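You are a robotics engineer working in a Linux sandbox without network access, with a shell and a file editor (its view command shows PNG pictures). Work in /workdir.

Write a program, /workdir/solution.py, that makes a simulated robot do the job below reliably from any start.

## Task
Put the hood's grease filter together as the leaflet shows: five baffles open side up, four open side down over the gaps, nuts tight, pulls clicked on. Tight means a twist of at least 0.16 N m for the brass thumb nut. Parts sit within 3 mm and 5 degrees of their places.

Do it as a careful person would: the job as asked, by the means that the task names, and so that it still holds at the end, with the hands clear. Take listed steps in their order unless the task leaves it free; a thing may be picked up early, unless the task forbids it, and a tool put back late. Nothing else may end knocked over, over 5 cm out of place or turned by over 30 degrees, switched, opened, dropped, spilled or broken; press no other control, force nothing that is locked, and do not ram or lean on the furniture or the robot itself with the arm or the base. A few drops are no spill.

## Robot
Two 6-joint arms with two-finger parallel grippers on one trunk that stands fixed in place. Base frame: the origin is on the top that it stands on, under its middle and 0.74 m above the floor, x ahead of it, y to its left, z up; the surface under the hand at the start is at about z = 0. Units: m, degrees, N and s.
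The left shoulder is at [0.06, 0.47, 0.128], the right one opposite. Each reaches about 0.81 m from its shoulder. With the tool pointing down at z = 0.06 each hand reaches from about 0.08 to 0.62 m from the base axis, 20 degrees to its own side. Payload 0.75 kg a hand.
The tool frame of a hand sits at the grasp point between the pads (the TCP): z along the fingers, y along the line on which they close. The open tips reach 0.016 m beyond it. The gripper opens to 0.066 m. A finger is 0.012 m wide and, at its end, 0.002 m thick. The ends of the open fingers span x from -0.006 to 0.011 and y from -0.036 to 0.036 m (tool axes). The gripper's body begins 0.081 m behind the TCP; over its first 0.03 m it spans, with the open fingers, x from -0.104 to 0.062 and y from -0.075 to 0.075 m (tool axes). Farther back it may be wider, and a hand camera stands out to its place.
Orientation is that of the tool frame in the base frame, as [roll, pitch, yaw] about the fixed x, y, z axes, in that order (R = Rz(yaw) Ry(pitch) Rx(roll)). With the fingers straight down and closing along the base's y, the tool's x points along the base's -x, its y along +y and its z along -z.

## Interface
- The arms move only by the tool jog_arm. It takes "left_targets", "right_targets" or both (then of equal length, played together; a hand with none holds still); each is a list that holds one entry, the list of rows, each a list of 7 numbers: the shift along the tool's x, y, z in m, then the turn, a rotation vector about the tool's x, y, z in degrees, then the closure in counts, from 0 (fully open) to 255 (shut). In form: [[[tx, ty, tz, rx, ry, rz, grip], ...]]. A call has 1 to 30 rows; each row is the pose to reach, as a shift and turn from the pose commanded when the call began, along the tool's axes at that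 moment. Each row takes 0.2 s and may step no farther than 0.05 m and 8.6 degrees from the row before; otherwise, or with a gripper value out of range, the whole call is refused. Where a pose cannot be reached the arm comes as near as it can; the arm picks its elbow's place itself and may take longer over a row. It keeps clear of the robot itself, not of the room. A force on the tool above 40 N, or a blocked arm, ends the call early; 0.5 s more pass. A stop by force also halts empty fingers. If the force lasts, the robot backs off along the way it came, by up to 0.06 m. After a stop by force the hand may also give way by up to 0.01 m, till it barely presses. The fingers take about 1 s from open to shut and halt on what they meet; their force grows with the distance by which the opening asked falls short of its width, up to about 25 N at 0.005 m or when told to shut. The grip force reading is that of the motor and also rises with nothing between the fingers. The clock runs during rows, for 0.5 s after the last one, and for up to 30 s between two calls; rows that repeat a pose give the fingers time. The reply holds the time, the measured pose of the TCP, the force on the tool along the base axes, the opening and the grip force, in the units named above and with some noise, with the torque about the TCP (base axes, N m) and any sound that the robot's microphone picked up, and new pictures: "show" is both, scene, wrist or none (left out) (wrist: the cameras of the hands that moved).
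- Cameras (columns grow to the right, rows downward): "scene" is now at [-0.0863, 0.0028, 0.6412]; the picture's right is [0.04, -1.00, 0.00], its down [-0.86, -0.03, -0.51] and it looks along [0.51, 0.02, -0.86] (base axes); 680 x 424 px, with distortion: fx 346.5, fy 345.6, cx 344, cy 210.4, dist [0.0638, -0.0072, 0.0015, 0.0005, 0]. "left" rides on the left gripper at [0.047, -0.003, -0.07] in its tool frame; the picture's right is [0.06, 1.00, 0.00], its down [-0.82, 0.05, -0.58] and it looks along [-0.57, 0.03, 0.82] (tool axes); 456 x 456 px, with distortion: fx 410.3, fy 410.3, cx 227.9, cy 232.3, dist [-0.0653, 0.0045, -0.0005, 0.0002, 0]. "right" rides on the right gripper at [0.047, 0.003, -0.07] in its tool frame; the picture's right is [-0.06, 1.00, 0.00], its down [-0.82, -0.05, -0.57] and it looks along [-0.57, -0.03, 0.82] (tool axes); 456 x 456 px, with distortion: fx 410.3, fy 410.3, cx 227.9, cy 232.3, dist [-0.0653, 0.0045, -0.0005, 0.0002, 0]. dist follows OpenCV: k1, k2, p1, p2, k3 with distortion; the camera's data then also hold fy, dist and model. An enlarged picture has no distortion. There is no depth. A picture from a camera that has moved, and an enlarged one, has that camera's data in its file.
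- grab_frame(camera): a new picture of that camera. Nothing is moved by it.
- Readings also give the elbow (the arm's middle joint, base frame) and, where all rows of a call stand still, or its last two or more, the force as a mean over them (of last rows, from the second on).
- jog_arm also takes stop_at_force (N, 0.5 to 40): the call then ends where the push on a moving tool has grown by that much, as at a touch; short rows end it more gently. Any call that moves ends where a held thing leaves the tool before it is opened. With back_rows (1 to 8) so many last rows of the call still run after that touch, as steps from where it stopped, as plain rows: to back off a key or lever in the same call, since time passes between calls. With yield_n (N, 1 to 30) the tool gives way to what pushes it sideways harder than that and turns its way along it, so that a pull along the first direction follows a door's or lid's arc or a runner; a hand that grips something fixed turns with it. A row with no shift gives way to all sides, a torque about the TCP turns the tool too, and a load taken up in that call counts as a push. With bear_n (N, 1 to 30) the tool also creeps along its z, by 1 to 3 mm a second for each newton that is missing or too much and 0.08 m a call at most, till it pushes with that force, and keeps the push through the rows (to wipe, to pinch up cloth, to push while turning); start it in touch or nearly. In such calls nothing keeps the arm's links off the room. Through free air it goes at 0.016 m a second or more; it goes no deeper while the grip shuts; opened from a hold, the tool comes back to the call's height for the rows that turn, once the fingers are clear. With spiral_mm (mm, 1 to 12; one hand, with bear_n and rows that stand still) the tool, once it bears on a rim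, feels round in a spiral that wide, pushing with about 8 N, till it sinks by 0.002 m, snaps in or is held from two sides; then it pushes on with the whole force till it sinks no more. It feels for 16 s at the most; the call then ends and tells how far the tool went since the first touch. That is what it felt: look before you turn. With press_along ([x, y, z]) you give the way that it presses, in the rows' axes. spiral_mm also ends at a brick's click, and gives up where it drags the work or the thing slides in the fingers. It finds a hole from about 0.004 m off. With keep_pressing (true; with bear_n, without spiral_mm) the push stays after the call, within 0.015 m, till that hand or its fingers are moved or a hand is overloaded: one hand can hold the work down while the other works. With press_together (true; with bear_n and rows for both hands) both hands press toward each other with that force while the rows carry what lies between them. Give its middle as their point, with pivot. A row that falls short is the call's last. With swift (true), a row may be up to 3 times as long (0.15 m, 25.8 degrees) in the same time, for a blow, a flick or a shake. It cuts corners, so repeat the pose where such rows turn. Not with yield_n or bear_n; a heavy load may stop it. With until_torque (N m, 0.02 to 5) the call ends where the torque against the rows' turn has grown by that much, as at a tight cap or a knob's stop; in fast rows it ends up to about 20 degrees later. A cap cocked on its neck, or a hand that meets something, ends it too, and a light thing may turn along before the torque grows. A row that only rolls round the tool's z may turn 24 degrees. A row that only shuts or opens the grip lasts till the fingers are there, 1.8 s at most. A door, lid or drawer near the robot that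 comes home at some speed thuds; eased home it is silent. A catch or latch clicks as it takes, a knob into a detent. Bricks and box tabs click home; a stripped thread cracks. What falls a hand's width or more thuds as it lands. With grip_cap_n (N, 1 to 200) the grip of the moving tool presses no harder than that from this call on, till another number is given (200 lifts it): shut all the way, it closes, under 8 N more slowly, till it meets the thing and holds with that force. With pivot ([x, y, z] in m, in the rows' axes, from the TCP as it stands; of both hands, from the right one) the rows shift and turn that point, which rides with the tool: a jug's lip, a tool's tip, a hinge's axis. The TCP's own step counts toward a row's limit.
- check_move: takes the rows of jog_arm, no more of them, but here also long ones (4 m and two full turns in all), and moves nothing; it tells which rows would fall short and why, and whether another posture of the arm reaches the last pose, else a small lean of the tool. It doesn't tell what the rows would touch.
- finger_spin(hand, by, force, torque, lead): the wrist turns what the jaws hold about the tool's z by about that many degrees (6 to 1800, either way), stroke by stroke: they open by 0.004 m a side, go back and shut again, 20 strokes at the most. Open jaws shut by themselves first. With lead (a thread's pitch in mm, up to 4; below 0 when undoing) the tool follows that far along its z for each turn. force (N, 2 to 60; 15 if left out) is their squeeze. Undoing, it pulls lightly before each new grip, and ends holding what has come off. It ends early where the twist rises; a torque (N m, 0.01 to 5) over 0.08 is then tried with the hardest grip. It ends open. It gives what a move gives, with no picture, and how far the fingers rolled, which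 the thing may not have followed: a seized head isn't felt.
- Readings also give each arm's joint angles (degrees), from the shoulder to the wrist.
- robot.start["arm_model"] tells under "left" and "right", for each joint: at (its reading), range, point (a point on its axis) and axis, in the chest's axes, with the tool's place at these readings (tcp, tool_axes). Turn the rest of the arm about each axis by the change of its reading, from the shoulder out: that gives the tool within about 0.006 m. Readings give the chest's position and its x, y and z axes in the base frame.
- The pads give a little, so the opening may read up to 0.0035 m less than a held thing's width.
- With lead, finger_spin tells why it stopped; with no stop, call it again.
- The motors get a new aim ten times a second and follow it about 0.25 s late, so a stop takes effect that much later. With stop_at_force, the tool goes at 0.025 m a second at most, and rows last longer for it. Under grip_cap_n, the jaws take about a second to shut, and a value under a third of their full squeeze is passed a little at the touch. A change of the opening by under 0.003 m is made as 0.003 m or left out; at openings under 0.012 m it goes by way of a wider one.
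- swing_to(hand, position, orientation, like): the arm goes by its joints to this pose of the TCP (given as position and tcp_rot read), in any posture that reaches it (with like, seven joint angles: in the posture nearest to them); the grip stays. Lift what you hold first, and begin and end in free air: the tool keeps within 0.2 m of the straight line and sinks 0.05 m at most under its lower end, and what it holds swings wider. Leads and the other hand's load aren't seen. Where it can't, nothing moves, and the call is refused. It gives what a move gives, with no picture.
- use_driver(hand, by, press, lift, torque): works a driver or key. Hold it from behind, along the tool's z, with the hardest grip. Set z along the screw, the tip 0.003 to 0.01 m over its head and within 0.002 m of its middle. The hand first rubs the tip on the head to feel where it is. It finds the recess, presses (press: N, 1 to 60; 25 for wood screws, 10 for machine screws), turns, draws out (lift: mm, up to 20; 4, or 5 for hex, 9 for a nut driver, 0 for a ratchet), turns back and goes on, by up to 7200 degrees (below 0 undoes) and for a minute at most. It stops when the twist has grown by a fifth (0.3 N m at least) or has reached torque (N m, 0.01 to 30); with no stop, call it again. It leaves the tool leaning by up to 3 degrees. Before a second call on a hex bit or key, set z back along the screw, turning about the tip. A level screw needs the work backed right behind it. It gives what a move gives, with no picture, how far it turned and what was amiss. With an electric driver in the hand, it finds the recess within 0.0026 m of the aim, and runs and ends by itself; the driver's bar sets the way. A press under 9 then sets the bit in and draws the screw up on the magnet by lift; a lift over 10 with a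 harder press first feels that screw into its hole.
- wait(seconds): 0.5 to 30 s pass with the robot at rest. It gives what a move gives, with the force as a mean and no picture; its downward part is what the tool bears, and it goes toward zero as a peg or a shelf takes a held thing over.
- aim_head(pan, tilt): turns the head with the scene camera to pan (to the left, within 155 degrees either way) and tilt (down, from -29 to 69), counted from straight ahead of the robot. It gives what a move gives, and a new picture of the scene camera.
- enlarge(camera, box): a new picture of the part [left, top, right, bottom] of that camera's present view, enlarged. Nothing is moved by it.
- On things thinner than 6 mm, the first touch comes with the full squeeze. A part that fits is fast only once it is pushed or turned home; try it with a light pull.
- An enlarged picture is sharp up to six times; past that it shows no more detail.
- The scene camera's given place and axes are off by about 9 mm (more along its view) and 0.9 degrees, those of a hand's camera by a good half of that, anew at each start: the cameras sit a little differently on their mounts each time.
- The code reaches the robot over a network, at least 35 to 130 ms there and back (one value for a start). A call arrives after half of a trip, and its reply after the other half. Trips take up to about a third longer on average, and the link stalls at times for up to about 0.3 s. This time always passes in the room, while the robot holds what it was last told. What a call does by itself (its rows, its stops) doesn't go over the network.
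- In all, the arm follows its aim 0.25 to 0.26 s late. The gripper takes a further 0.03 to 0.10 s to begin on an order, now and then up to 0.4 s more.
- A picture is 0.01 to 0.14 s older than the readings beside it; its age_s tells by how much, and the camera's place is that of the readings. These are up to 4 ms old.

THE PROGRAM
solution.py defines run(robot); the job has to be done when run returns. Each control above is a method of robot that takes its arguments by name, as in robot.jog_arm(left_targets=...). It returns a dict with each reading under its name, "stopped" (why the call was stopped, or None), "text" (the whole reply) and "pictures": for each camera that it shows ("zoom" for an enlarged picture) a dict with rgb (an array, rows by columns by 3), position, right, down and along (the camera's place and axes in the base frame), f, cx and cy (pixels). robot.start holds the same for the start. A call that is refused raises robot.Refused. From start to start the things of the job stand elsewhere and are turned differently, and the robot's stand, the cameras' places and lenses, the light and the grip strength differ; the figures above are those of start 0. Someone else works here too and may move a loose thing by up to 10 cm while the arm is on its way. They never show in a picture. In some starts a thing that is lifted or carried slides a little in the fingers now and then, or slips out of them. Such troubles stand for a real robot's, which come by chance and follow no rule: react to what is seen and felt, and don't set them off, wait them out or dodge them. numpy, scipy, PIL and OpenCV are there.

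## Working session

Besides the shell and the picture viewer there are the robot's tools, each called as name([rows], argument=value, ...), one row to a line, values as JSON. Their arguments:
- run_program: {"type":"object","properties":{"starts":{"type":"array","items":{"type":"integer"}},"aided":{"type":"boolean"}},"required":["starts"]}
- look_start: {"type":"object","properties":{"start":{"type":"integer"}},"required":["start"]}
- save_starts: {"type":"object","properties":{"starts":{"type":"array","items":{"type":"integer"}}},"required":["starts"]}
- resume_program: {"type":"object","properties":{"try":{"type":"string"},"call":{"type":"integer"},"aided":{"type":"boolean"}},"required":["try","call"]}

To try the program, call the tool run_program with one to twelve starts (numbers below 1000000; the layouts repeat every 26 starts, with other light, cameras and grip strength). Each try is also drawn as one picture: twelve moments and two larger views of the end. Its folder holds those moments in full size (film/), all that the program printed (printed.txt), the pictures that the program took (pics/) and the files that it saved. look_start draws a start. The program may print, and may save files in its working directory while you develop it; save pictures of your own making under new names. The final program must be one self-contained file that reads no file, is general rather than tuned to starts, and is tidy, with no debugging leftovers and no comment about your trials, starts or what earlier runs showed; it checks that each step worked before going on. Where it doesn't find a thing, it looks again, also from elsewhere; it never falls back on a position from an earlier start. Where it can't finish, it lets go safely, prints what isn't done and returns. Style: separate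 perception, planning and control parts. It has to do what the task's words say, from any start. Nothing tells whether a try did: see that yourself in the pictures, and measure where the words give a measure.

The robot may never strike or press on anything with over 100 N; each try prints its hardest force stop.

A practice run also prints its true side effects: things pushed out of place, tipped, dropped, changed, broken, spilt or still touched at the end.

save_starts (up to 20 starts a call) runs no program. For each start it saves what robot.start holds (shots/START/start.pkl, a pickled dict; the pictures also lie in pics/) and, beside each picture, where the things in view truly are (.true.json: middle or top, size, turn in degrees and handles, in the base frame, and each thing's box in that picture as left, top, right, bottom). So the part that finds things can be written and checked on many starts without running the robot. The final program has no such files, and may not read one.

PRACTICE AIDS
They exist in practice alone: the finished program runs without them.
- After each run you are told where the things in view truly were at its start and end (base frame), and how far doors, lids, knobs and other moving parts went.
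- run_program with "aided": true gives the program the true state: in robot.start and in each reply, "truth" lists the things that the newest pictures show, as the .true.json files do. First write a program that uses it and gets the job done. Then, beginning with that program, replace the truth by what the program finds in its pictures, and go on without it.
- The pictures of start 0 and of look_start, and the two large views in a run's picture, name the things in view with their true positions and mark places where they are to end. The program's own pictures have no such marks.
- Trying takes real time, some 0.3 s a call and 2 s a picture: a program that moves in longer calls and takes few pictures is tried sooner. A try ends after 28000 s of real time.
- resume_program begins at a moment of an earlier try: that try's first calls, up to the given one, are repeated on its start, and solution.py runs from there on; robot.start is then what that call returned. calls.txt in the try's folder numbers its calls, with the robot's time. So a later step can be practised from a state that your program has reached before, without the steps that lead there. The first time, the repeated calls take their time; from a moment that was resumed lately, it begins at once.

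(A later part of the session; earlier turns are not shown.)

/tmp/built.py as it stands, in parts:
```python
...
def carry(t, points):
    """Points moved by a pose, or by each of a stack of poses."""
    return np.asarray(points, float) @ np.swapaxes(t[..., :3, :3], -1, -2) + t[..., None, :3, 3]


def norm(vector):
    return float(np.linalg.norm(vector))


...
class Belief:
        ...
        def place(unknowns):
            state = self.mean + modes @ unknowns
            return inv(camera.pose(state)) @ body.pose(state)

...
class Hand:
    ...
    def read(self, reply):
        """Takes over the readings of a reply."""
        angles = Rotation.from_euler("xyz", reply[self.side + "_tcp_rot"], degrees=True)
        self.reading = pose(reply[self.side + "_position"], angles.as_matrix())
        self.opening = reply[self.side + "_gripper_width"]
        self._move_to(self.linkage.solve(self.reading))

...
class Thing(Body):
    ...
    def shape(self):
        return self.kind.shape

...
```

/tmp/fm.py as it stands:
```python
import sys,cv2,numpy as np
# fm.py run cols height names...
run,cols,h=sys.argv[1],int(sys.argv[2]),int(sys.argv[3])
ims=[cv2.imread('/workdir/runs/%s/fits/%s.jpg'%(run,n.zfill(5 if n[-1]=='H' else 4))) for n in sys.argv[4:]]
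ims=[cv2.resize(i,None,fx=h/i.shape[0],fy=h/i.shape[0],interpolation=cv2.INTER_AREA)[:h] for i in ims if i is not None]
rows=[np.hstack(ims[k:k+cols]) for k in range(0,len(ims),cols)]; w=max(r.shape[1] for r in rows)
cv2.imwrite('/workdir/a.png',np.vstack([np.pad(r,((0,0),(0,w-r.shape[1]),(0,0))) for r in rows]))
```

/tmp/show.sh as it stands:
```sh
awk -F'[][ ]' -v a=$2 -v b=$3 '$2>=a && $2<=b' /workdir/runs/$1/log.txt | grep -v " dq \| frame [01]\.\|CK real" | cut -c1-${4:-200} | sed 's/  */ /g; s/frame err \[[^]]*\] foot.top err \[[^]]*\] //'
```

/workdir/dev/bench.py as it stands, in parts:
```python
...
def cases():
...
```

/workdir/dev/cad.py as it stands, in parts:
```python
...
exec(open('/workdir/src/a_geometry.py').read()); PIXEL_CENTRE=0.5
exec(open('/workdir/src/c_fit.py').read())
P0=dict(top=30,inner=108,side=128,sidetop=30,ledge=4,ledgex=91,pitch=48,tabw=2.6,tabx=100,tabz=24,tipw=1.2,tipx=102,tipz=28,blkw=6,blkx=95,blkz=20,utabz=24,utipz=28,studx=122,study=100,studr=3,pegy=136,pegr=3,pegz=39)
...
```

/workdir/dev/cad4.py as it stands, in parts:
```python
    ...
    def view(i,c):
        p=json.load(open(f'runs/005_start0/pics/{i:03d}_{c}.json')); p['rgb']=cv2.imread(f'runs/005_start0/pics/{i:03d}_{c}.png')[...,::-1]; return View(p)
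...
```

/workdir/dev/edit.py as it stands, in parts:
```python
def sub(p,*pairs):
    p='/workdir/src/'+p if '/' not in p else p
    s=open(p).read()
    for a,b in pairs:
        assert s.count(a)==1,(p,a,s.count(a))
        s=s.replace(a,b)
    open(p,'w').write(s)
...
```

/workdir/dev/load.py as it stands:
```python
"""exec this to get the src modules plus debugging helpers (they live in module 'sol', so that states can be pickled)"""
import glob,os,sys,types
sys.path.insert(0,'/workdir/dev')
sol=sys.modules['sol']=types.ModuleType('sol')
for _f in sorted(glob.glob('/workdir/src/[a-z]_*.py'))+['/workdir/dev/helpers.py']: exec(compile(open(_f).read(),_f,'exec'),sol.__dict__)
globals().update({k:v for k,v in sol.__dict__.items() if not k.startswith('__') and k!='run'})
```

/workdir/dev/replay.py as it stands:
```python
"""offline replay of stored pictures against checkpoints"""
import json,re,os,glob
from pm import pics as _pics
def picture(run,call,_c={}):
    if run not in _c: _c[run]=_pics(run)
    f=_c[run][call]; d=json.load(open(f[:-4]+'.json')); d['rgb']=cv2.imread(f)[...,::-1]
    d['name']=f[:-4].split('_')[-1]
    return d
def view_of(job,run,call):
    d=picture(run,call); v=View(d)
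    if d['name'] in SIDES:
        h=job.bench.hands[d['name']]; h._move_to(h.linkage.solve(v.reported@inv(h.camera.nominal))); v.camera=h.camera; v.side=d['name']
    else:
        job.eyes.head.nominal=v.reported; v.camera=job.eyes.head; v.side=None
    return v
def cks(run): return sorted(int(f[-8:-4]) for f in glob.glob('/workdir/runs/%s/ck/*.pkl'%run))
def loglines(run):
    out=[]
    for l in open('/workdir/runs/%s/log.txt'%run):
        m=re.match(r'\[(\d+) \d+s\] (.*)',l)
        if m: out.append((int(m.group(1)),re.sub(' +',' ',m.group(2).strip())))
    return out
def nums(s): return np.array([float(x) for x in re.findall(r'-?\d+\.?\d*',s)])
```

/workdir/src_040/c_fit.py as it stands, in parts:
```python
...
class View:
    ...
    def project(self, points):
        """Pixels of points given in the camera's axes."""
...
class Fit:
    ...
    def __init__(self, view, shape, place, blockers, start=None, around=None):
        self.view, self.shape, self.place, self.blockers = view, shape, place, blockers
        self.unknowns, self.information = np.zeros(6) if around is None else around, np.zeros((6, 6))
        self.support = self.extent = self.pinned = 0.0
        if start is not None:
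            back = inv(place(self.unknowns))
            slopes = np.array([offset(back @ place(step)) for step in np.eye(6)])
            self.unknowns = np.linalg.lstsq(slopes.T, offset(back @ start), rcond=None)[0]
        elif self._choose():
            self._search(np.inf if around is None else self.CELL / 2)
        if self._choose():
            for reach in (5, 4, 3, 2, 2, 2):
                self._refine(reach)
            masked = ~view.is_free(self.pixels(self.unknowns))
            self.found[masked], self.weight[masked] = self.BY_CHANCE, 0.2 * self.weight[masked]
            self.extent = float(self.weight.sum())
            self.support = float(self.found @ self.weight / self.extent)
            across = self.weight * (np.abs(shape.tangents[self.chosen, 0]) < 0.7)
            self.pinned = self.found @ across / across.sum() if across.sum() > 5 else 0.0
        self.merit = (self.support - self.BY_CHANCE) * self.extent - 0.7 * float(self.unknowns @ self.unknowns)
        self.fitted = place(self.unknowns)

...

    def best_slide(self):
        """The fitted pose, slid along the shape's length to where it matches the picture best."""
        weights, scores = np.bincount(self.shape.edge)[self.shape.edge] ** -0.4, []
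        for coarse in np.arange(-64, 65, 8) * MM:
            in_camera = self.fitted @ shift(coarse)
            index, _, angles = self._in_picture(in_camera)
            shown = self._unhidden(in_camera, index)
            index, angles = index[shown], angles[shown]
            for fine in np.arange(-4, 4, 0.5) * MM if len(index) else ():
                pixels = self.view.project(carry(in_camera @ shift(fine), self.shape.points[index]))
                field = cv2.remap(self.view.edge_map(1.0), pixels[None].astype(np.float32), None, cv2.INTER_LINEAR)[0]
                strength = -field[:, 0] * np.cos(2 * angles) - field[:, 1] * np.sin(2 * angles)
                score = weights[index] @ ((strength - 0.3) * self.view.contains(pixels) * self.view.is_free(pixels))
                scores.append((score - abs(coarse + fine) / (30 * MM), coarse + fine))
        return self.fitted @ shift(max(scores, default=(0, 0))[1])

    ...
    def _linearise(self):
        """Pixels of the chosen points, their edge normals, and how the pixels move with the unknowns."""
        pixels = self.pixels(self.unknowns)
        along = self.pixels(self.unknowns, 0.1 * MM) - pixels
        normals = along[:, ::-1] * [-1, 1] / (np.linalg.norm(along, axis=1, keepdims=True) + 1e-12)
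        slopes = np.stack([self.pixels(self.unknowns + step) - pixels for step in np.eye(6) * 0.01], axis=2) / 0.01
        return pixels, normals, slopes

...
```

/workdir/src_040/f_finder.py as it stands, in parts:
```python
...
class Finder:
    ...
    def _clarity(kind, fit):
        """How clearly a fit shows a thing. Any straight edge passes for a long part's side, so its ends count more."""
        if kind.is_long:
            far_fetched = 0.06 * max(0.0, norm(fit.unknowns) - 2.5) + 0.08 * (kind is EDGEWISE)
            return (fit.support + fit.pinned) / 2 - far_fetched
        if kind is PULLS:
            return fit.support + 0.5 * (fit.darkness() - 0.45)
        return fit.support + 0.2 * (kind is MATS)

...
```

View /workdir/a.png

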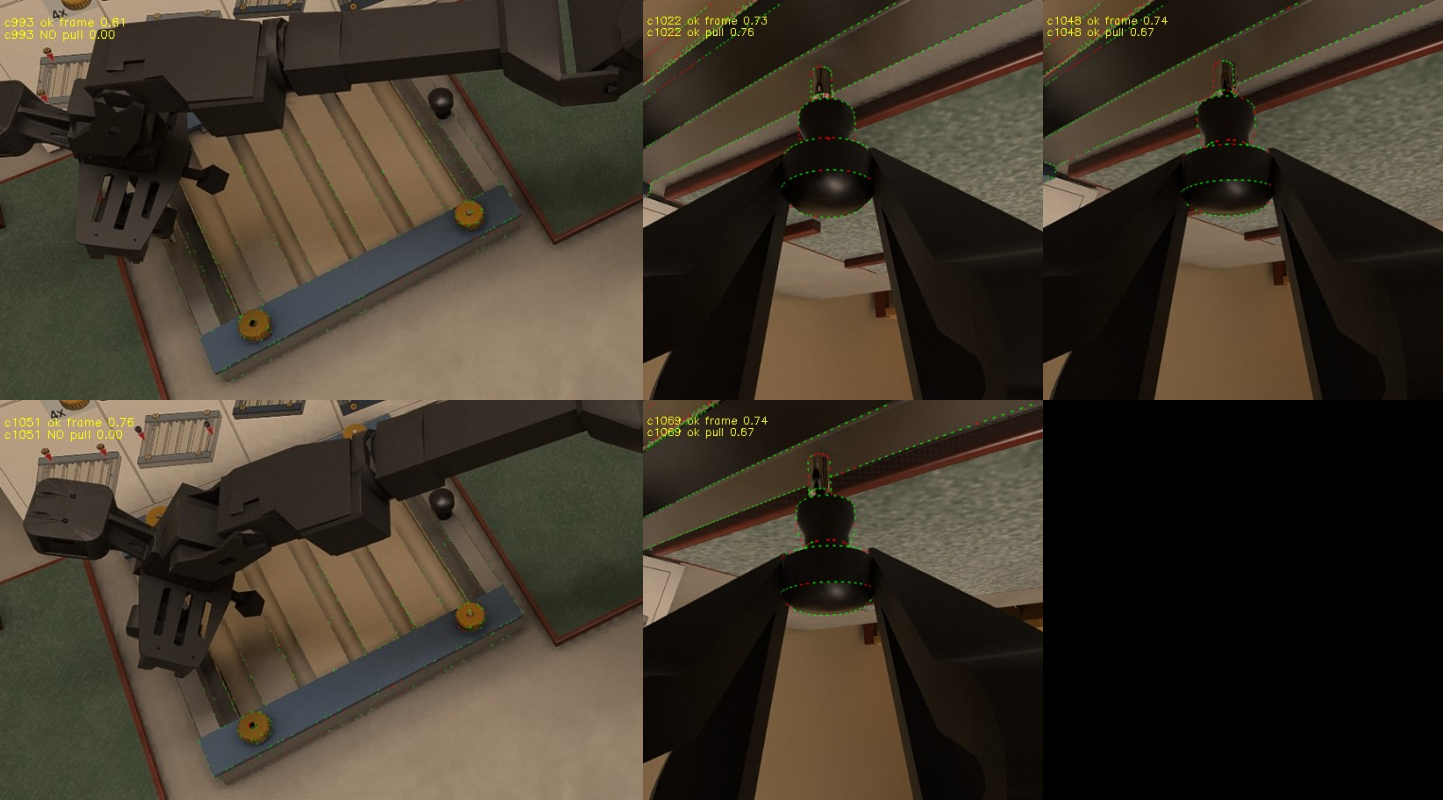

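```bash
cd /workdir; cat src/d_belief.py
```

```text
# ======================================================================================
# Perception: what the robot believes about itself and the things
# ======================================================================================

class Belief:
    """A Kalman filter over the small errors of every calibration and pose, kept in blocks of six."""

    def __init__(self):
        self.mean, self.covariance = np.zeros(0), np.zeros((0, 0))

    def add(self, deviations):
        block = np.arange(6) + len(self.mean)
        self.mean, self.covariance = np.pad(self.mean, (0, 6)), np.pad(self.covariance, (0, 6))
        self.loosen(block, deviations)
        return block

    def loosen(self, block, deviations, axes=np.eye(3)):
        """Adds doubt along and about the given axes."""
        modes = np.kron(np.eye(2), axes) * deviations
        self.covariance[np.ix_(block, block)] += modes @ modes.T

    def fade(self, block, keep, deviations):
        """Keeps a share of what is known of a block and replaces the rest by fresh uncertainty."""
        self.mean[block] *= keep
        self.covariance[block] *= keep
        self.covariance[:, block] *= keep
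        self.loosen(block, deviations * math.sqrt(1 - keep ** 2))

    def modes(self, body, other):
        """The six independent changes of the state that make up the doubt about one body's pose in another's axes."""
        index = np.union1d(body.unknowns, other.unknowns)
        back = inv(inv(other.pose()) @ body.pose())
        slopes = np.zeros((6, len(self.mean)))
        for i in index:
            state = self.mean.copy()
            state[i] += 1e-5
            slopes[:, i] = offset(back @ inv(other.pose(state)) @ body.pose(state)) * [1, 1, 1, 0.1, 0.1, 0.1] / 1e-5
        variances, directions = np.linalg.eigh(slopes @ self.covariance @ slopes.T)
        return self.covariance @ slopes.T @ directions / np.sqrt(variances.clip(1e-14))

    def fit(self, view, camera, body, shape, blockers, start=None):
        """Fits a body's shape to a picture, within the present doubt.

        `blockers` gives, for a state, the (shape, pose, margin) of whatever may hide the body.
        """
        modes = self.modes(body, camera)

        def place(unknowns):
            state = self.mean + modes @ unknowns
            return inv(camera.pose(state)) @ body.pose(state)

        def in_the_way(unknowns):
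            state = self.mean + modes @ unknowns
            to_camera = inv(camera.pose(state))
            return [(other, to_camera @ placed, margin) for other, placed, margin in blockers(state)]

        fit = Fit(view, shape, place, in_the_way, start)
        fit.modes = modes
        return fit

    def accept(self, fit):
        self.mean = self.mean + fit.modes @ fit.unknowns
        self.covariance -= fit.modes @ (np.eye(6) - np.linalg.inv(np.eye(6) + fit.information)) @ fit.modes.T


class Body:
    """Something whose pose, on a parent or in the room, is known up to one block of the belief."""

    def __init__(self, belief, parent, nominal, deviations):
        self.belief, self.parent, self.nominal = belief, parent, nominal
        self.block = belief.add(deviations)

    def put(self, parent, nominal, deviations):
        """Starts afresh from a pose in the parent's axes."""
        self.parent, self.nominal = parent, nominal
        self.belief.fade(self.block, 0.0, deviations)

    def loosen(self, deviations):
        """Adds doubt along and about its own axes."""
        self.belief.loosen(self.block, deviations)

    def slip(self, distance):
        """Moves it along its own x axis."""
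        self.nominal = pose(self.local()[:3, 0] * distance) @ self.nominal

    @property
    def unknowns(self):
        return np.r_[self.block, self.parent.unknowns] if self.parent else self.block

    def local(self, state=None):
        return self.nominal @ nudge((self.belief.mean if state is None else state)[self.block])

    def pose(self, state=None):
        return self.parent.pose(state) @ self.local(state) if self.parent else self.local(state)


class Hand:
    """Where an arm's tool truly is, given what its motors read: the arm's base, its joints' zeros and its
    camera all sit a little off, and some slack changes with the posture."""

    BASE, CAMERA = spread(5, 0.4), spread((3, 3, 6), 0.35)
    ZEROS, SLACK = np.radians([1.5, 1.5, 1.5, 3.5, 2.5, 3.5]), np.radians([0.07, 0.08, 0.08, 0.15, 0.15, 0.15])

    def __init__(self, belief, side, start):
        self.belief, self.side = belief, side
        shoulder = np.add(start["chest position"], start["arm_model"][side]["point"][1])
        self.linkage = Linkage(shoulder)
        self.base = Body(belief, None, pose(shoulder), self.BASE)
        self.zeros, self.slack = belief.add(self.ZEROS), belief.add(self.SLACK)
        self.camera = Body(belief, self, np.eye(4), self.CAMERA)
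        self.unknowns = np.r_[self.base.block, self.zeros, self.slack]
        self.mounts = []
        self.joints = None
        self.read(start)

    def forget(self):
        """Drops all that has been learnt about how the arm and its camera stand."""
        self.belief.fade(self.base.block, 0.0, self.BASE)
        self.belief.fade(self.zeros, 0.0, self.ZEROS)
        self.belief.fade(self.camera.block, 0.0, self.CAMERA)

    def read(self, reply):
        """Takes over the readings of a reply."""
        angles = Rotation.from_euler("xyz", reply[self.side + "_tcp_rot"], degrees=True)
        self.reading = pose(reply[self.side + "_position"], angles.as_matrix())
        self.opening = reply[self.side + "_gripper_width"]
        self._move_to(self.linkage.solve(self.reading))

    def read_view(self, view):
        """Takes the posture from the pose that came with the hand's picture, which is finer than the reading."""
        self.mounts.append(offset(inv(self.reading) @ view.reported))
        self.camera.nominal = nudge(np.median(self.mounts, axis=0))
        self._move_to(self.linkage.solve(view.reported @ inv(self.camera.nominal)))

    def _move_to(self, joints):
        if self.joints is not None:
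            self.belief.fade(self.slack, math.exp(-norm(joints - self.joints) / (40 * DEG)), self.SLACK)
        self.joints = joints

    def _stand(self, state):
        return self.base.pose(state) @ pose(-self.linkage.shoulder)

    def links(self, joints, state=None):
        """True poses of the upper arm, the forearm and the tool at these readings."""
        state = self.belief.mean if state is None else state
        stand = self._stand(state)
        return [stand @ link for link in self.linkage.links(joints + state[self.zeros] + state[self.slack])]

    def pose(self, state=None):
        return self.links(self.joints, state)[2]

    def solids(self, joints, state=None):
        """The (shape, pose) of the arm's pieces, with the fingers first."""
        upper, fore, tool = self.links(joints, state)
        return [(fingers(round(self.opening / MM)), tool), (GRIPPER, tool), (LINK, fore), (LINK, upper)]

    def joints_for(self, target):
        """The readings at which the tool truly has this pose (or each of a stack), whether or not they are possible."""
        state = self.belief.mean
        joints = self.linkage.solve(inv(self._stand(state)) @ target)
        joints = np.where(joints[..., 2:3] == 0, joints, joints - state[self.zeros] - state[self.slack])
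        return wrap(joints)

    def leeway(self, target):
        """How far each joint stays inside its range at this pose, or at each of a stack."""
        return self.linkage.leeway(self.joints_for(target))

    def leaned(self, target, ease=0.0):
        """The pose, leaning about the fingertips towards the shoulder as far as is needed to reach it.

        It leans by up to `ease` to keep the elbow well bent, since a straight arm is a soft one.
        """
        if self.joints_for(target)[2] > (Linkage.WELL_BENT if ease else Linkage.STRAIGHTEST):
            return target
        axis = unit(np.cross(-target[:3, 2], self.linkage.shoulder - target[:3, 3]))
        tips, angles = carry(target, [PINCH])[0], np.arange(0, 50, 0.25) * DEG
        poses = np.array([about(tips, turn(axis, angle)) @ target for angle in angles])
        least_bend = np.where(angles < ease, Linkage.WELL_BENT, Linkage.STRAIGHTEST)
        return poses[np.argmax(self.joints_for(poses)[:, 2] > least_bend)]

    def upright(self, point, roll=0.0):
        """The tool's pose with the fingertips round a point, as upright as can be, at this reading of its roll."""
        tool = self.leaned(pose(point + FINGER_TIP * Z, turn(Y, math.pi)), 5 * DEG)
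        tool = self.links(np.r_[self.joints_for(tool)[:5], roll])[2]
        return pose(point - FINGER_TIP * tool[:3, 2], tool)
```

```bash
cd /workdir/dev; export OMP_NUM_THREADS=1 OPENBLAS_NUM_THREADS=1; cat > /tmp/lc.py <<'E'
import sys; sys.argv=['x']
__name__='b'
exec(open('/workdir/dev/bench.py').read())
for n,c in enumerate(cases()): print(n,*c,end=' | ')
E
python3 /tmp/lc.py; echo; cat bconf.py; cd ..; for s in 230 231; do echo == $s; grep -n -E "SETBACK|PICK|ok [Hw] baffle.* of .*[0-9] .*[0-9] " runs/040_start$s/log.txt | sed 's/  */ /g' | cut -c1-190 | tail -42; done
```

```text
0 035_start116 145 182 baffle | 1 035_start119 446 461 nut | 2 035_start119 470 476 nut | 3 035_start121 391 396 baffle | 4 035_start121 488 496 nut | 5 037_start131 182 189 baffle | 6 037_start131 347 354 baffle | 7 037_start131 451 458 bar | 8 037_start131 911 944 pull | 9 037_start131 970 1011 pull | 10 037_start134 268 274 baffle | 11 037_start134 324 329 baffle | 12 037_start134 339 344 baffle | 13 037_start134 356 363 baffle | 14 037_start134 375 381 baffle | 15 037_start134 842 848 nut | 16 037_start134 1015 1038 pull | 17 037_start134 1249 1343 pull | 18 037_start134 1519 1524 pull | 19 037_start137 124 136 baffle | 20 037_start137 247 280 baffle | 21 037_start137 345 362 baffle | 22 037_start137 726 731 nut | 23 037_start137 743 750 nut | 24 037_start137 762 767 nut | 25 037_start137 989 995 nut | 26 037_start137 1006 1013 nut | 27 037_start137 1291 1296 pull | 28 037_start137 1325 1331 pull | 29 037_start139 150 160 baffle | 30 037_start139 173 180 baffle | 31 037_start139 278 283 baffle | 32 037_start139 336 372 baffle | 33 037_start141 148 156 baffle | 34 037_start141 209 228 baffle | 35 037_start141 277 298 baffle | 36 037_start141 332 338 baffle | 37 037_start141 348 355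 baffle | 38 037_start141 365 371 baffle | 39 037_start141 409 415 baffle | 40 037_start141 452 473 baffle | 41 037_start142 98 108 baffle | 42 037_start142 197 203 baffle | 43 037_start142 273 298 baffle | 44 037_start155 122 130 baffle | 45 037_start155 191 199 baffle | 46 039_start184 476 481 bar | 47 040_start217 315 331 baffle | 48 040_start225 194 200 baffle | 49 040_start227 101 111 baffle | 50 040_start227 415 422 bar | 51 040_start231 333 400 baffle | 52 035_start110 29 68 survey | 53 035_start112 31 71 survey | 54 035_start113 31 61 survey | 55 035_start114 30 78 survey | 56 035_start116 30 63 survey | 57 035_start119 30 71 survey | 58 035_start120 30 74 survey | 59 035_start121 33 76 survey | 60 035_start122 30 87 survey | 61 035_start126 31 66 survey | 62 035_start127 29 60 survey | 63 035_start129 32 71 survey | 64 037_start131 31 64 survey | 65 037_start134 31 68 survey | 66 037_start137 31 62 survey | 67 037_start139 34 66 survey | 68 037_start141 31 69 survey | 69 037_start142 29 76 survey | 70 037_start151 31 99 survey | 71 037_start155 32 73 survey | 72 039_start184 30 74 survey | 73 039_start190 29 73 survey | 74 039_start193 31 112 survey | 75 039_start196 30 73 survey | 76 039_start202 29 77 survey | 77 039_start207 30 72 survey | 78 040_start209 31 70 survey | 79 040_start212 30 71 survey | 80 040_start217 35 67 survey | 81 040_start218 29 79 survey | 82 040_start220 35 83 survey | 83 040_start221 31 64 survey | 84 040_start225 33 75 survey | 85 040_start227 33 78 survey | 86 040_start229 29 84 survey | 87 040_start230 30 79 survey | 88 040_start231 31 76 survey | 89 040_start232 33 77 survey | 
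exec(open('/workdir/dev/bench.py').read().split("if __name__")[0])
rng=np.random.default_rng(0); R=[]
for d in sorted(glob.glob('/workdir/runs/'+sys.argv[1]+'*')):
    run=d.split('/')[-1]; L=loglines(run); K=cks(run)
    for i,(c,l) in enumerate(L):
        if l.startswith('PICK') and ('baffle' in l or 'bar' in l) and L[i+1][1].startswith('try') and rng.random()<float(sys.argv[2]):
            job=restore(run,max(k for k in K if k<=c)); Dbg.robot=None; call=L[i+1][0]; p=nums(L[i+1][1])[:3]*MM
            side='left' if ' left ' in l else 'right'; job.bench.hands[OTHER[side]].joints=job.skills._parking(OTHER[side])
            v=view_of(job,run,call); t=min([t for t in job.bench.found() if t.kind.is_long],key=lambda t:norm(t.pose()[:3,3]-p)); job.bench.hands[side].opening=t.kind.width+0.014
            if norm(t.pose()[:3,3]-p)>3*MM: continue
            pl=t.pose(); rel=job.bench.relief([t]); b=job.eyes.bare(v,t); out=[]
            for vv,dy in ((v,0),(b,0),(v,25),(b,25),(b,-18)):
                q=pl@shift(0.01*(dy!=0),dy*MM); f,_=job.finder._best(vv,t,[q,q@INVERTED][:1+(len(t.kind.rests)>1)],rel,4); e=norm((v.camera.pose()@f.fitted-pl)[:2,3])
                out.append('%.2f/%.2f%s'%(f.support,f.pinned,'*' if dy and e<6*MM else ' '))
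            print(run,call,t.kind.name[-6:],*out,'|',L[i+2][1][:30],'%.0f'%(p[2]*1000),flush=True)
== 230
733:[325 496s] ok w baffle 0.99/p0.98 ext 36 u 0.4 [-0.6 -0.3 -0.3 0. -0. -0.1] of 0.99/22 0.29/-8 (#0)
742:[331 503s] ok w baffle 0.93/p0.92 ext 40 u 0.5 [-0.4 0. 0. -0. -0.4 -0. ] of 0.32/-6 0.92/21 0.93/21 (#2)
751:[335 508s] ok w baffle 0.71/p0.39 ext 40 u 0.3 [-0.2 -0. -0. -0. 0.1 0. ] of 0.71/13 0.71/8 0.71/13 (#0)
759:[338 510s] ok w baffle 0.74/p0.48 ext 40 u 0.1 [-0. -0. 0. -0. 0. -0.] of 0.74/14 0.73/9 0.74/14 (#0)
765:[340 511s] ok w baffle 0.82/p0.75 ext 40 u 0.2 [-0. 0. -0. -0.1 0. -0. ] of 0.82/17 0.84/13 0.84/19 (#0)
796:[348 519s] PICK upper baffle play 14 [ 0. 24.] right (333 -497 16.1 yaw -179.8 tilt 180.0) grip [-19. 0. -13. -0. 180. 0.] 0.8s
798:[350 524s] ok w baffle 0.99/p0.98 ext 37 u 0.3 [-0.9 -0.5 -0.2 0. -0. -0.1] of 0.99/22 0.29/-8 (#0)
806:[356 530s] ok w baffle 0.93/p0.93 ext 40 u 0.7 [-0.1 0.1 -0.1 0. -0.6 0.1] of 0.25/-11 0.93/22 0.93/21 (#2)
815:[360 536s] ok w baffle 0.75/p0.48 ext 40 u 0.3 [ 0.1 0. 0. 0. -0.1 0. ] of 0.75/14 0.75/9 0.74/14 (#0)
823:[363 538s] ok w baffle 0.86/p0.80 ext 39 u 0.2 [ 0. 0. -0. -0.1 0. 0. ] of 0.86/19 0.90/15 (#0)
829:[365 539s] ok w baffle 0.77/p0.49 ext 40 u 0.2 [ 0. -0. 0. 0. -0. 0.] of 0.77/16 0.77/10 0.77/15 (#0)
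835:[367 541s] ok w baffle 0.89/p0.93 ext 39 u 1.0 [ 0. 0.1 0.9 -0. -3.4 0.3] of 0.29/-4 0.89/19 (#1)
846:[371 544s] ok w baffle 0.72/p0.40 ext 40 u 0.2 [-0. 0. -0.1 0. 0. 0. ] of 0.72/13 0.72/8 0.70/13 (#0)
848:[372 544s] ok H baffle 0.83/p0.88 ext 59 u 1.5 [-0.4 0.1 -0.3 0.1 0.3 0.1] of 0.83/25 0.87/28 (#0)
885:[382 554s] PICK upper baffle play 14 [ 0. -72.] right (332 -329 16.1 yaw -179.8 tilt 180.0) grip [-19. 0. -13. 0. 180. 0.] 1.2s
887:[384 557s] ok w baffle 0.94/p0.97 ext 28 u 0.2 [-0.6 -0.7 -0. 0. -0. -0.1] of 0.94/16 0.20/-15 (#0)
895:[390 564s] ok w baffle 0.88/p0.85 ext 38 u 1.1 [-0.7 -0.1 -0.4 -0.2 -0.8 -0.1] of 0.28/-9 0.88/18 0.88/18 (#2)
904:[394 568s] ok w baffle 0.76/p0.54 ext 39 u 0.6 [ 0.1 0. -0.1 -0. 0. -0. ] of 0.76/15 0.75/8 0.75/15 (#0)
912:[397 570s] ok w baffle 0.77/p0.55 ext 37 u 0.3 [ 0. 0. -0. -0. 0. -0.] of 0.77/14 0.77/10 0.78/16 (#0)
943:[405 577s] SETBACK no baffle is to be seen that can be taken and brought to its seat
955:[414 586s] ok H baffle 0.76/p0.98 ext 63 u 3.5 [-18.4 -5.2 8.6 17.4 0.4 -3.5] of 0.42/-9 0.42/-7 0.26/-13 0.74/12 0.33/-14 0.44/-3 0.43/-2 0.76/15 (#7)
957:[414 586s] SETBACK no baffle is to be seen that can be taken and brought to its seat
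1032:[454 639s] ok H baffle 0.83/p0.78 ext 107 u 0.6 [-0. 2.9 0.1 0. 0. -0.8] of 0.82/46 0.83/48 0.71/29 0.72/30 (#1)
1033:[454 639s] PICK upper baffle play 14 [ 0. 72.] left (609 242 7.1 yaw -68.8 tilt 0.0) grip [-26. 0. 13. 0. -0. -0.] 0.6s
1036:[456 653s] SETBACK the baffle isn't where it was
1065:[469 660s] ok H baffle 0.78/p0.75 ext 66 u 3.0 [-0.3 3.2 -2.5 20.9 -0.1 0. ] of 0.47/5 0.45/1 0.35/-5 0.39/-4 0.48/8 0.73/19 0.31/-19 0.40/-11 0.54/-0 0.59/10 0.59/11 (#11)
1067:[469 660s] SETBACK no baffle is to be seen that can be taken and brought to its seat
1230:[535 799s] ok w baffle 0.45/p0.85 ext 67 u 2.1 [-14.1 13.6 1.7 -0. 0.8 -0.1] of 0.30/-17 0.45/1 0.37/-13 0.39/-11 0.14/-15 0.42/0 0.15/-14 (#1)
1231:[535 799s] SETBACK no baffle is to be seen that can be taken and brought to its seat
1243:[544 813s] ok H baffle 0.82/p0.98 ext 87 u 3.4 [-18.3 4.9 -8.1 17. -0.4 3.6] of 0.35/-5 0.36/-2 0.25/-15 0.82/30 0.35/-13 0.43/-3 0.43/-2 0.76/16 (#3)
1245:[544 813s] SETBACK no baffle is to be seen that can be taken and brought to its seat
1393:[595 927s] ok w baffle 0.55/p0.73 ext 45 u 2.2 [ 4.6 3.7 4.5 -7.3 -4.3 -4.1] of 0.00/-12 0.00/-12 0.51/-3 0.00/-18 0.55/4 0.51/2 0.39/-0 0.43/1 (#4)
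1394:[595 927s] SETBACK no baffle is to be seen that can be taken and brought to its seat
1442:[614 940s] ok H baffle 0.83/p1.00 ext 85 u 2.6 [ 0.1 1.6 -6.8 -15.3 -1.8 -1.5] of 0.46/8 0.41/2 0.40/2 0.51/9 0.42/-2 0.71/13 0.83/33 0.83/33 0.55/9 0.67/16 (#6)
1444:[614 940s] SETBACK no baffle is to be seen that can be taken and brought to its seat
1457:[623 972s] ok H baffle 0.80/p0.92 ext 58 u 3.2 [ -0.3 7.2 11.9 -16.7 -1.9 -2.4] of 0.50/3 0.51/5 0.46/2 0.50/8 0.59/14 0.52/5 0.80/17 0.68/5 0.77/7 0.53/8 0.54/9 (#6)
1459:[623 972s] SETBACK no baffle is to be seen that can be taken and brought to its seat
1494:[637 984s] ok H baffle 0.85/p0.93 ext 89 u 3.4 [ -1.3 7.7 11.6 -16.6 -0.6 -3.7] of 0.48/9 0.48/8 0.41/-0 0.50/8 0.57/13 0.50/4 0.85/34 0.78/19 0.59/13 0.55/10 (#6)
1496:[637 984s] SETBACK no baffle is to be seen that can be taken and brought to its seat
1568:[659 1008s] ok H baffle 0.91/p0.91 ext 10 u 1.9 [13.7 2.2 18.1 1.4 -0.2 0.5] of 0.00/-8 0.18/-12 0.74/1 0.91/3 0.54/0 0.73/2 0.28/-11 0.50/1 0.62/1 (#3)
1570:[659 1008s] PICK upper baffle play 14 [ 0. 72.] left (111 652 54.0 yaw 70.5 tilt 48.9) grip [ 1.4 1.5 23.9 -6.9 -20. -1.2] 0.4s
1573:[661 1049s] SETBACK the baffle isn't where it was
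== 231
581:[269 419s] ok w baffle 0.72/p0.62 ext 40 u 0.3 [-0. 0. 0. -0.1 -0. -0. ] of 0.72/14 0.67/3 0.73/14 (#0)
612:[277 426s] PICK upper baffle play 14 [ 0. -24.] right (281 -289 16.2 yaw -179.7 tilt 180.0) grip [ -4. -0. -13. -0. 180. 0.] 1.7s
614:[280 437s] ok w baffle 0.99/p0.98 ext 40 u 0.4 [ 0. 0.2 -0.3 -0. -0. 0. ] of 0.99/24 0.31/-6 (#0)
622:[286 444s] ok w baffle 0.92/p0.94 ext 40 u 1.1 [ 0. 0.2 -0.9 -0.1 -0.2 -0. ] of 0.29/-8 0.93/22 0.92/21 (#2)
631:[290 449s] ok w baffle 0.81/p0.74 ext 40 u 0.3 [ 0. 0. -0. -0. 0. 0.] of 0.81/17 0.80/5 0.80/17 (#0)
664:[299 458s] PICK upper baffle play 14 [ 0. 24.] left (278 289 16.0 yaw -179.7 tilt 180.0) grip [ -4. 0. -13. 0. 180. 0.] 0.8s
666:[303 469s] ok w baffle 0.99/p0.98 ext 40 u 0.3 [ 0.1 0.1 -0.2 0. -0. 0. ] of 0.99/24 0.32/-6 (#0)
674:[309 477s] ok w baffle 0.89/p0.85 ext 40 u 1.2 [-0.2 0.1 -0.9 0.1 -0.7 -0.1] of 0.33/-5 0.88/20 0.89/19 (#2)
679:[311 480s] ok w baffle 0.81/p0.70 ext 40 u 0.1 [ 0. -0. -0. 0. -0. -0.] of 0.81/17 0.82/13 0.81/17 (#0)
683:[313 482s] ok w baffle 0.75/p0.71 ext 40 u 0.3 [-0. 0. -0. -0. 0. -0.] of 0.75/15 0.75/10 0.77/16 (#0)
685:[314 482s] ok H baffle 0.80/p0.84 ext 59 u 0.6 [-0.4 0. -0. -0. 0.1 -0. ] of 0.80/24 0.78/24 (#0)
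716:[322 490s] PICK upper baffle play 14 [ 0. -72.] right (281 -177 16.0 yaw -179.7 tilt 180.0) grip [ -4. 0. -13. 0. 180. 0.] 0.6s
718:[326 502s] ok w baffle 0.94/p0.97 ext 29 u 0.1 [-0.7 0. -0. -0. -0. -0.1] of 0.94/16 0.21/-14 (#0)
726:[331 509s] SETBACK the right arm stopped: stopped in row 6 (right hand): the held thing left the tool; the commanded pose is now the measured one
958:[400 650s] ok w baffle 0.85/p0.69 ext 54 u 1.2 [ 2.8 4.9 -0.4 -5.4 0.7 -1.5] of 0.58/10 0.58/14 0.68/9 0.55/6 0.72/19 0.75/25 0.60/11 0.72/12 0.83/18 0.70/10 (#10)
959:[400 650s] PICK upper baffle play 14 [ 0. -72.] left (229 690 15.5 yaw 1.0 tilt 22.6) grip [34. -0. 13. 0. -0. 0.] 0.6s
962:[402 680s] SETBACK the baffle isn't where it was
968:[408 688s] ok H baffle 0.80/p0.80 ext 10 u 1.6 [5.3 5.6 3.8 3.1 5.1 0.2] of 0.00/-11 0.00/-10 0.74/1 0.80/2 0.77/1 0.66/0 0.00/-4 0.61/1 0.61/2 (#3)
970:[408 688s] PICK upper baffle play 14 [ 0. -72.] left (72 643 57.0 yaw -102.2 tilt 53.2) grip [-5. -0. 9.3 -0. 30. 0. ] 1.1s
973:[411 697s] SETBACK the baffle isn't where it was
1026:[434 710s] ok H baffle 0.83/p1.00 ext 88 u 3.3 [-24.5 15. -0.6 13.2 -0.8 0.1] of 0.35/-12 0.34/-11 0.45/-3 0.49/6 0.83/33 0.32/-16 0.46/-4 0.51/5 0.74/12 0.78/21 (#4)
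1028:[434 710s] SETBACK no baffle is to be seen that can be taken and brought to its seat
1212:[482 856s] ok w baffle 0.72/p0.58 ext 90 u 1.3 [-6.2 -1.4 2.9 -6.2 -0.3 1. ] of 0.58/18 0.54/12 0.59/12 0.64/11 0.69/28 0.70/26 0.64/20 0.67/19 0.62/13 0.71/15 0.74/14 0.69/10 (#12)
1213:[482 856s] PICK upper baffle play 14 [ 0. -72.] left (130 690 15.6 yaw 179.9 tilt 21.8) grip [-58.3 -1.5 13.4 7. -10. 0.6] 0.6s
1216:[484 890s] SETBACK the baffle isn't where it was
1287:[508 900s] ok H baffle 0.83/p1.00 ext 89 u 2.1 [-0.4 -3.9 -4.1 12.9 -0.5 0.2] of 0.57/22 0.57/21 0.55/16 0.55/15 0.83/37 0.45/5 0.51/10 0.52/12 0.51/10 0.78/23 (#4)
1289:[508 900s] SETBACK no baffle is to be seen that can be taken and brought to its seat
1310:[517 946s] ok H baffle 0.61/p0.78 ext 99 u 0.2 [ 0. -0. -0. 0. 0. -0.1] of 0.45/8 0.45/8 0.61/23 0.60/22 0.47/8 0.49/9 0.65/18 0.65/16 0.45/3 0.45/4 0.55/13 0.63/19 (#12)
1312:[517 946s] PICK upper baffle play 14 [ 0. -72.] left (-21 695 7.0 yaw 179.9 tilt 180.0) grip [ -84.9 -1.5 -9.2 2.5 -149.8 9.2] 0.5s
1315:[519 962s] SETBACK the baffle isn't where it was
1481:[566 1051s] ok w baffle 0.60/p0.82 ext 59 u 1.1 [-0.3 0.3 0.9 4.3 -3.1 0.2] of 0.47/2 0.53/5 0.53/5 0.60/12 0.64/3 0.64/3 0.53/-1 0.53/-1 0.47/3 0.46/3 0.59/4 0.58/3 (#12)
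1482:[566 1051s] PICK upper baffle play 14 [ 0. -72.] right (115 -606 15.2 yaw 173.4 tilt 5.3) grip [-28.6 0. 23.9 -0. -20. 0. ] 0.8s
1484:[568 1084s] ok w baffle 0.51/p0.00 ext 51 u 1.3 [-0.7 2.7 1.5 3.5 0. 2.1] of 0.32/-3 0.51/5 0.49/2 (#1)
1487:[569 1086s] PICK upper baffle play 14 [ 0. -72.] right (116 -603 14.0 yaw -8.7 tilt 3.3) grip [ 43.6 0. 23.9 31.3 -0. 177.3] 0.4s
1490:[571 1087s] SETBACK the baffle isn't where it was
1753:[634 1256s] ok w baffle 0.86/p0.40 ext 73 u 2.4 [ -5. 6.3 -15. 3.2 -0.1 0.2] of 0.58/15 0.59/16 0.64/11 0.64/11 0.82/29 0.77/28 0.60/16 0.63/16 0.68/10 0.65/9 0.84/23 0.74/18 (#12)
1754:[634 1256s] SETBACK no baffle is to be seen that can be taken and brought to its seat
1898:[691 1357s] ok H baffle 0.78/p0.88 ext 58 u 0.8 [-6.2 0.1 2. 0.5 -0.5 -0.2] of 0.47/2 0.27/-7 0.52/2 0.54/5 0.35/-9 0.78/20 0.55/7 0.52/7 0.37/-3 0.29/-9 (#10)
1899:[691 1357s] SETBACK no baffle is to be seen that can be taken and brought to its seat
2133:[756 1532s] ok w baffle 0.88/p0.60 ext 57 u 2.3 [ 4.4 8.2 9. 2.9 0.9 -0.2] of 0.69/19 0.65/19 0.63/8 0.59/7 0.88/25 0.73/22 0.72/16 0.72/10 0.81/15 0.71/7 (#4)
2134:[756 1532s] PICK upper baffle play 14 [ 0. -72.] left (231 684 24.6 yaw 0.5 tilt 30.7) grip [-26. 1.5 12.9 -7. -0. 0. ] 0.6s
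2137:[758 1566s] SETBACK the baffle isn't where it was
```

```bash
cd /workdir/dev; export OMP_NUM_THREADS=1 OPENBLAS_NUM_THREADS=1; cat > /tmp/e1.py <<'E'
from edit import *
sub('c_fit.py',
("""            across = self.weight * (np.abs(shape.tangents[self.chosen, 0]) < 0.7)
            self.pinned = self.found @ across / across.sum() if across.sum() > 5 else 0.0
""","""            across = self.weight * self._crosswise()
            self.pinned = self.found @ across / max(across.sum(), 6) if across.sum() > 4 else 0.0
"""),
("""    def best_slide(self):""","""    def _crosswise(self):
        \"\"\"Which of the chosen points lie on edges that cross the shape's length in the picture.\"\"\"
        pixels, normals, _ = self._linearise()
        slide = self.view.project(carry(self.place(self.unknowns), self.shape.points[self.chosen] + MM * X)) - pixels
        return np.abs((normals * slide).sum(axis=1)) > 0.3 * np.linalg.norm(slide, axis=1)

    def best_slide(self):"""))
sub('f_finder.py',
("""            far_fetched = 0.06 * max(0.0, norm(fit.unknowns) - 2.5) + 0.08 * (kind is EDGEWISE)
            return (fit.support + fit.pinned) / 2 - far_fetched
""","""            far_fetched = 0.06 * max(0.0, norm(fit.unknowns) - 2.5) + 0.08 * (kind is EDGEWISE)
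            return (fit.support + fit.pinned) / 2 - far_fetched - 0.01 * max(0.0, 30 - fit.extent)
"""))
E
PYTHONPATH=. python3 /tmp/e1.py; cat edit.py; (timeout 560 python3 bench.py 87 78 75 -s > /tmp/s1.txt 2>&1 &) ; timeout 560 python3 bench.py 51 47 48 49 50 46 45 44 43 42 41 -s 2>&1 | cut -c1-200; sleep 20; cut -c1-220 /tmp/s1.txt
```

```text
def sub(p,*pairs):
    p='/workdir/src/'+p if '/' not in p else p
    s=open(p).read()
    for a,b in pairs:
        assert s.count(a)==1,(p,a,s.count(a))
        s=s.replace(a,b)
    open(p,'w').write(s)
def cut(p,a,b,new):
    p='/workdir/src/'+p if '/' not in p else p
    s=open(p).read(); assert s.count(a)==1,(a,s.count(a)); i=s.index(a); j=s.index(b,i) if b else len(s); open(p,'w').write(s[:i]+new+s[j:])
41 037_start142 98 baffle views 7 4s (330 396 16.0 yaw 0.3 tilt 0.0) err [ 0.  0. -0.] tilt 0/0 ok
42 037_start142 197 baffle views 4 3s (330 -130 16.1 yaw -0.2 tilt 180.0) err [0. 0. 0.] tilt 180/180 ok
43 037_start142 273 baffle views 4 3s (276 88 26.9 yaw -4.6 tilt 8.0) err [-2.  1. -5.] tilt 8/4 ok
44 037_start155 122 baffle views 6 3s (332 392 16.0 yaw -0.4 tilt 0.0) err [ 2. -4. -0.] tilt 0/0 ok
45 037_start155 191 baffle views 4 4s (254 -140 27.2 yaw -10.5 tilt 152.9) err [-5. -2.  4.] tilt 153/152 ok
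46 039_start184 476 bar views 2 1s (452 56 30.9 yaw 90.9 tilt 0.0) err [ 3. -2. -0.] tilt 0/0 ok
47 040_start217 315 baffle views 14 11s (348 -208 31.8 yaw 0.3 tilt 178.3) err [ 7.  5. -1.] tilt 178/179 ok
48 040_start225 194 baffle views 4 3s (327 -131 16.1 yaw 1.7 tilt 180.0) err [ 0. -1.  0.] tilt 180/180 ok
49 040_start227 101 baffle views 7 4s (330 395 16.0 yaw 0.4 tilt 0.0) err [ 1.  0. -0.] tilt 0/0 ok
50 040_start227 415 bar views 4 2s (164 49 3.7 yaw -88.7 tilt 0.7) err [1. 0. 1.] tilt 1/180 WRONG
     NO 0.58 baffle 0.42/0.73 e48 m2 l2 (326 -116 23.0 yaw 0.6 tilt 6.8)
51 040_start231 333 baffle views 24 37s MISSING
75 039_start196 survey views 31 46s [] [] [' nut(211 -395 10.0 yaw -147.9 tilt 56.3)']
```

```bash
cd /workdir; python3 - <<'E'
import glob,json,numpy as np
R={}
for f in glob.glob('runs/0[34]*/truth.jsonl'):
    for l in open(f):
        c,ts=json.loads(l)
        for n,p,yaw,tilt in ts:
            k=next((k for k in ('baffle','bar','nut','pull','mat') if k in n),None)
            if k and p[2]<45: R.setdefault(k,set()).add((round(p[0],-1),round(p[1],-1)))
for k,v in R.items():
    v=np.array(list(v)); print(k,v.min(0),v.max(0),np.sort(np.abs(v[:,1]))[-8:],np.sort(v[:,0])[:8])
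E
```

```text
baffle [  90. -500.] [610. 510.] [420. 440. 440. 450. 460. 460. 500. 510.] [ 90. 100. 130. 160. 170. 230. 260. 260.]
bar [ 160. -460.] [490. 400.] [300. 300. 340. 340. 360. 360. 400. 460.] [160. 180. 200. 210. 210. 210. 210. 210.]
pull [  60. -660.] [600. 200.] [480. 480. 490. 500. 550. 650. 660. 660.] [ 60. 120. 160. 160. 160. 170. 180. 180.]
nut [  40. -680.] [660. 160.] [600. 600. 600. 610. 610. 620. 650. 680.] [ 40.  50.  50.  60.  70.  70.  90. 100.]
```

```bash
sleep 100; cut -c1-220 /tmp/s1.txt; cd /workdir; python3 /tmp/fm.py 040_start231 3 420 337H 338H 339H 340H 691H 400; ls runs/040_start231/fits | sed -n '/033[0-9]/p;/034/p' | tr '\n' ' '; sh /tmp/show.sh 040_start231 333 345 200 | grep -E "cands|try|NO" | head -30
```

```text
75 039_start196 survey views 31 46s [] [] [' nut(211 -395 10.0 yaw -147.9 tilt 56.3)']
     NO 0.75 baffle 0.67/0.83 e128 m37 l5 (334 78 16.2 yaw -0.0 tilt 0.0)
     NO 0.75 baffle 0.70/0.79 e126 m41 l7 (334 193 16.0 yaw 0.0 tilt 0.0)
     NO 0.57 baffle 0.77/0.42 e86 m28 l13 (459 200 21.4 yaw 90.3 tilt 47.7)
     NO 0.78 baffle 0.74/0.82 e129 m47 l27 (333 194 15.8 yaw -0.1 tilt 0.0)
     NO 0.59 baffle 0.74/0.44 e57 m20 l12 (548 -23 8.2 yaw 89.5 tilt 0.5)
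78 040_start209 survey views 32 60s ['(24 -729 12.0 yaw 2.6 tilt 45.4) err [-306. -232.   -4.] tilt 45/180 WRONG'] ['thumb nut'] [' nut(209 -564 11.5 yaw -178.6 tilt 57.1)']
     NO 0.80 baffle 0.71/0.89 e130 m41 l32 (330 84 16.4 yaw 0.6 tilt 0.1)
     NO 0.79 baffle 0.81/0.77 e107 m46 l16 (608 246 7.3 yaw -68.7 tilt 0.0)
     NO 0.78 baffle 0.75/0.98 e64 m13 l1 (28 -725 11.2 yaw 2.9 tilt 134.4)
87 040_start230 survey views 37 60s ['(608 247 7.1 yaw -68.8 tilt 0.0) err [-0.  8.  0.] tilt 0/0 ok'] ['thumb nut'] []
0336H.jpg 0339H.jpg 0340H.jpg 0341H.jpg 0342H.jpg 0343H.jpg 0344H.jpg 0345H.jpg 0346H.jpg 0347H.jpg 0348H.jpg 0349H.jpg [338 519s] cands baffle 0.45(324 30 0) 0.44(337 31 2) 0.43(337 85 0) 0.43(297 -114 2) 0.43(324 -12 2) 0.42(204 -29 -88) 0.42(325 -53 0) 0.42(339 -12 0) 0.42(322 78 0)
[339 519s] try baffle (310 28 33.0 yaw 0.0 tilt 1.2)
[339 519s] NO H baffle 0.26/p0.08 ext 65 u 1.4 [ 9.4 5.8 1.6 -5.1 0.4 -1.2] of 0.18/-24 0.25/-12 0.15/-37 0.22/-18 0.26/-9 0.28/-18 (#4)
[340 519s] try baffle (322 81 35.0 yaw 0.0 tilt 0.0)
[340 519s] NO H baffle 0.27/p0.07 ext 84 u 2.0 [-9. 6.9 0.5 4.7 0.9 -1.1] of 0.22/-20 0.27/-12 0.28/-16 0.22/-29 0.19/-13 0.14/-21 (#1)
[341 519s] try baffle (290 -113 24.0 yaw 2.0 tilt 8.9)
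[341 519s] NO H baffle 0.33/p0.43 ext 68 u 1.8 [17.2 0.2 -5.5 -2. -4. 0.7] of 0.32/-8 0.33/-6 0.21/-17 0.19/-20 0.37/-10 0.32/-11 0.23/-14 (#1)
[342 519s] try baffle (310 -13 33.0 yaw 2.0 tilt 1.2)
[342 519s] NO H baffle 0.26/p0.09 ext 66 u 2.1 [10. -7.8 1.6 11.1 0.8 0.4] of 0.19/-21 0.14/-15 0.19/-28 0.09/-30 0.18/-13 0.26/-11 (#5)
[343 519s] try baffle (193 -29 35.0 yaw -88.0 tilt 0.0)
[343 519s] NO H baffle 0.20/p0.35 ext 73 u 2.6 [-3.7 -2.4 -3.1 4.1 -8.1 0.1] of 0.12/-26 0.15/-18 0.14/-29 0.13/-28 0.20/-18 0.16/-25 (#4)
[344 519s] try baffle (314 -52 30.0 yaw 0.0 tilt 2.9)
[344 519s] NO H baffle 0.39/p0.23 ext 61 u 1.2 [10.2 -3.3 -1.7 1.8 0.1 -1.1] of 0.31/-7 0.39/-0 0.37/-1 0.19/-22 0.29/-13 0.21/-18 0.16/-18 (#1)
[345 519s] try baffle (436 -259 29.0 yaw 90.0 tilt 0.3)
[345 519s] NO H baffle 0.77/p0.45 ext 89 u 4.3 [ 0.1 11.9 -17.1 23.1 0. -0.3] of 0.41/-1 0.47/5 0.39/-1 0.39/-1 0.63/2 0.77/21 0.38/-2 0.33/-6 0.42/2 0.51/8 0.50/1 0.51/-0 (#5)[ WARN:0@0.008] global loadsave.cpp:275 findDecoder imread_('/workdir/runs/040_start231/fits/0337H.jpg'): can't open/read file: check file path/integrity
[ WARN:0@0.009] global loadsave.cpp:275 findDecoder imread_('/workdir/runs/040_start231/fits/0338H.jpg'): can't open/read file: check file path/integrity
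```

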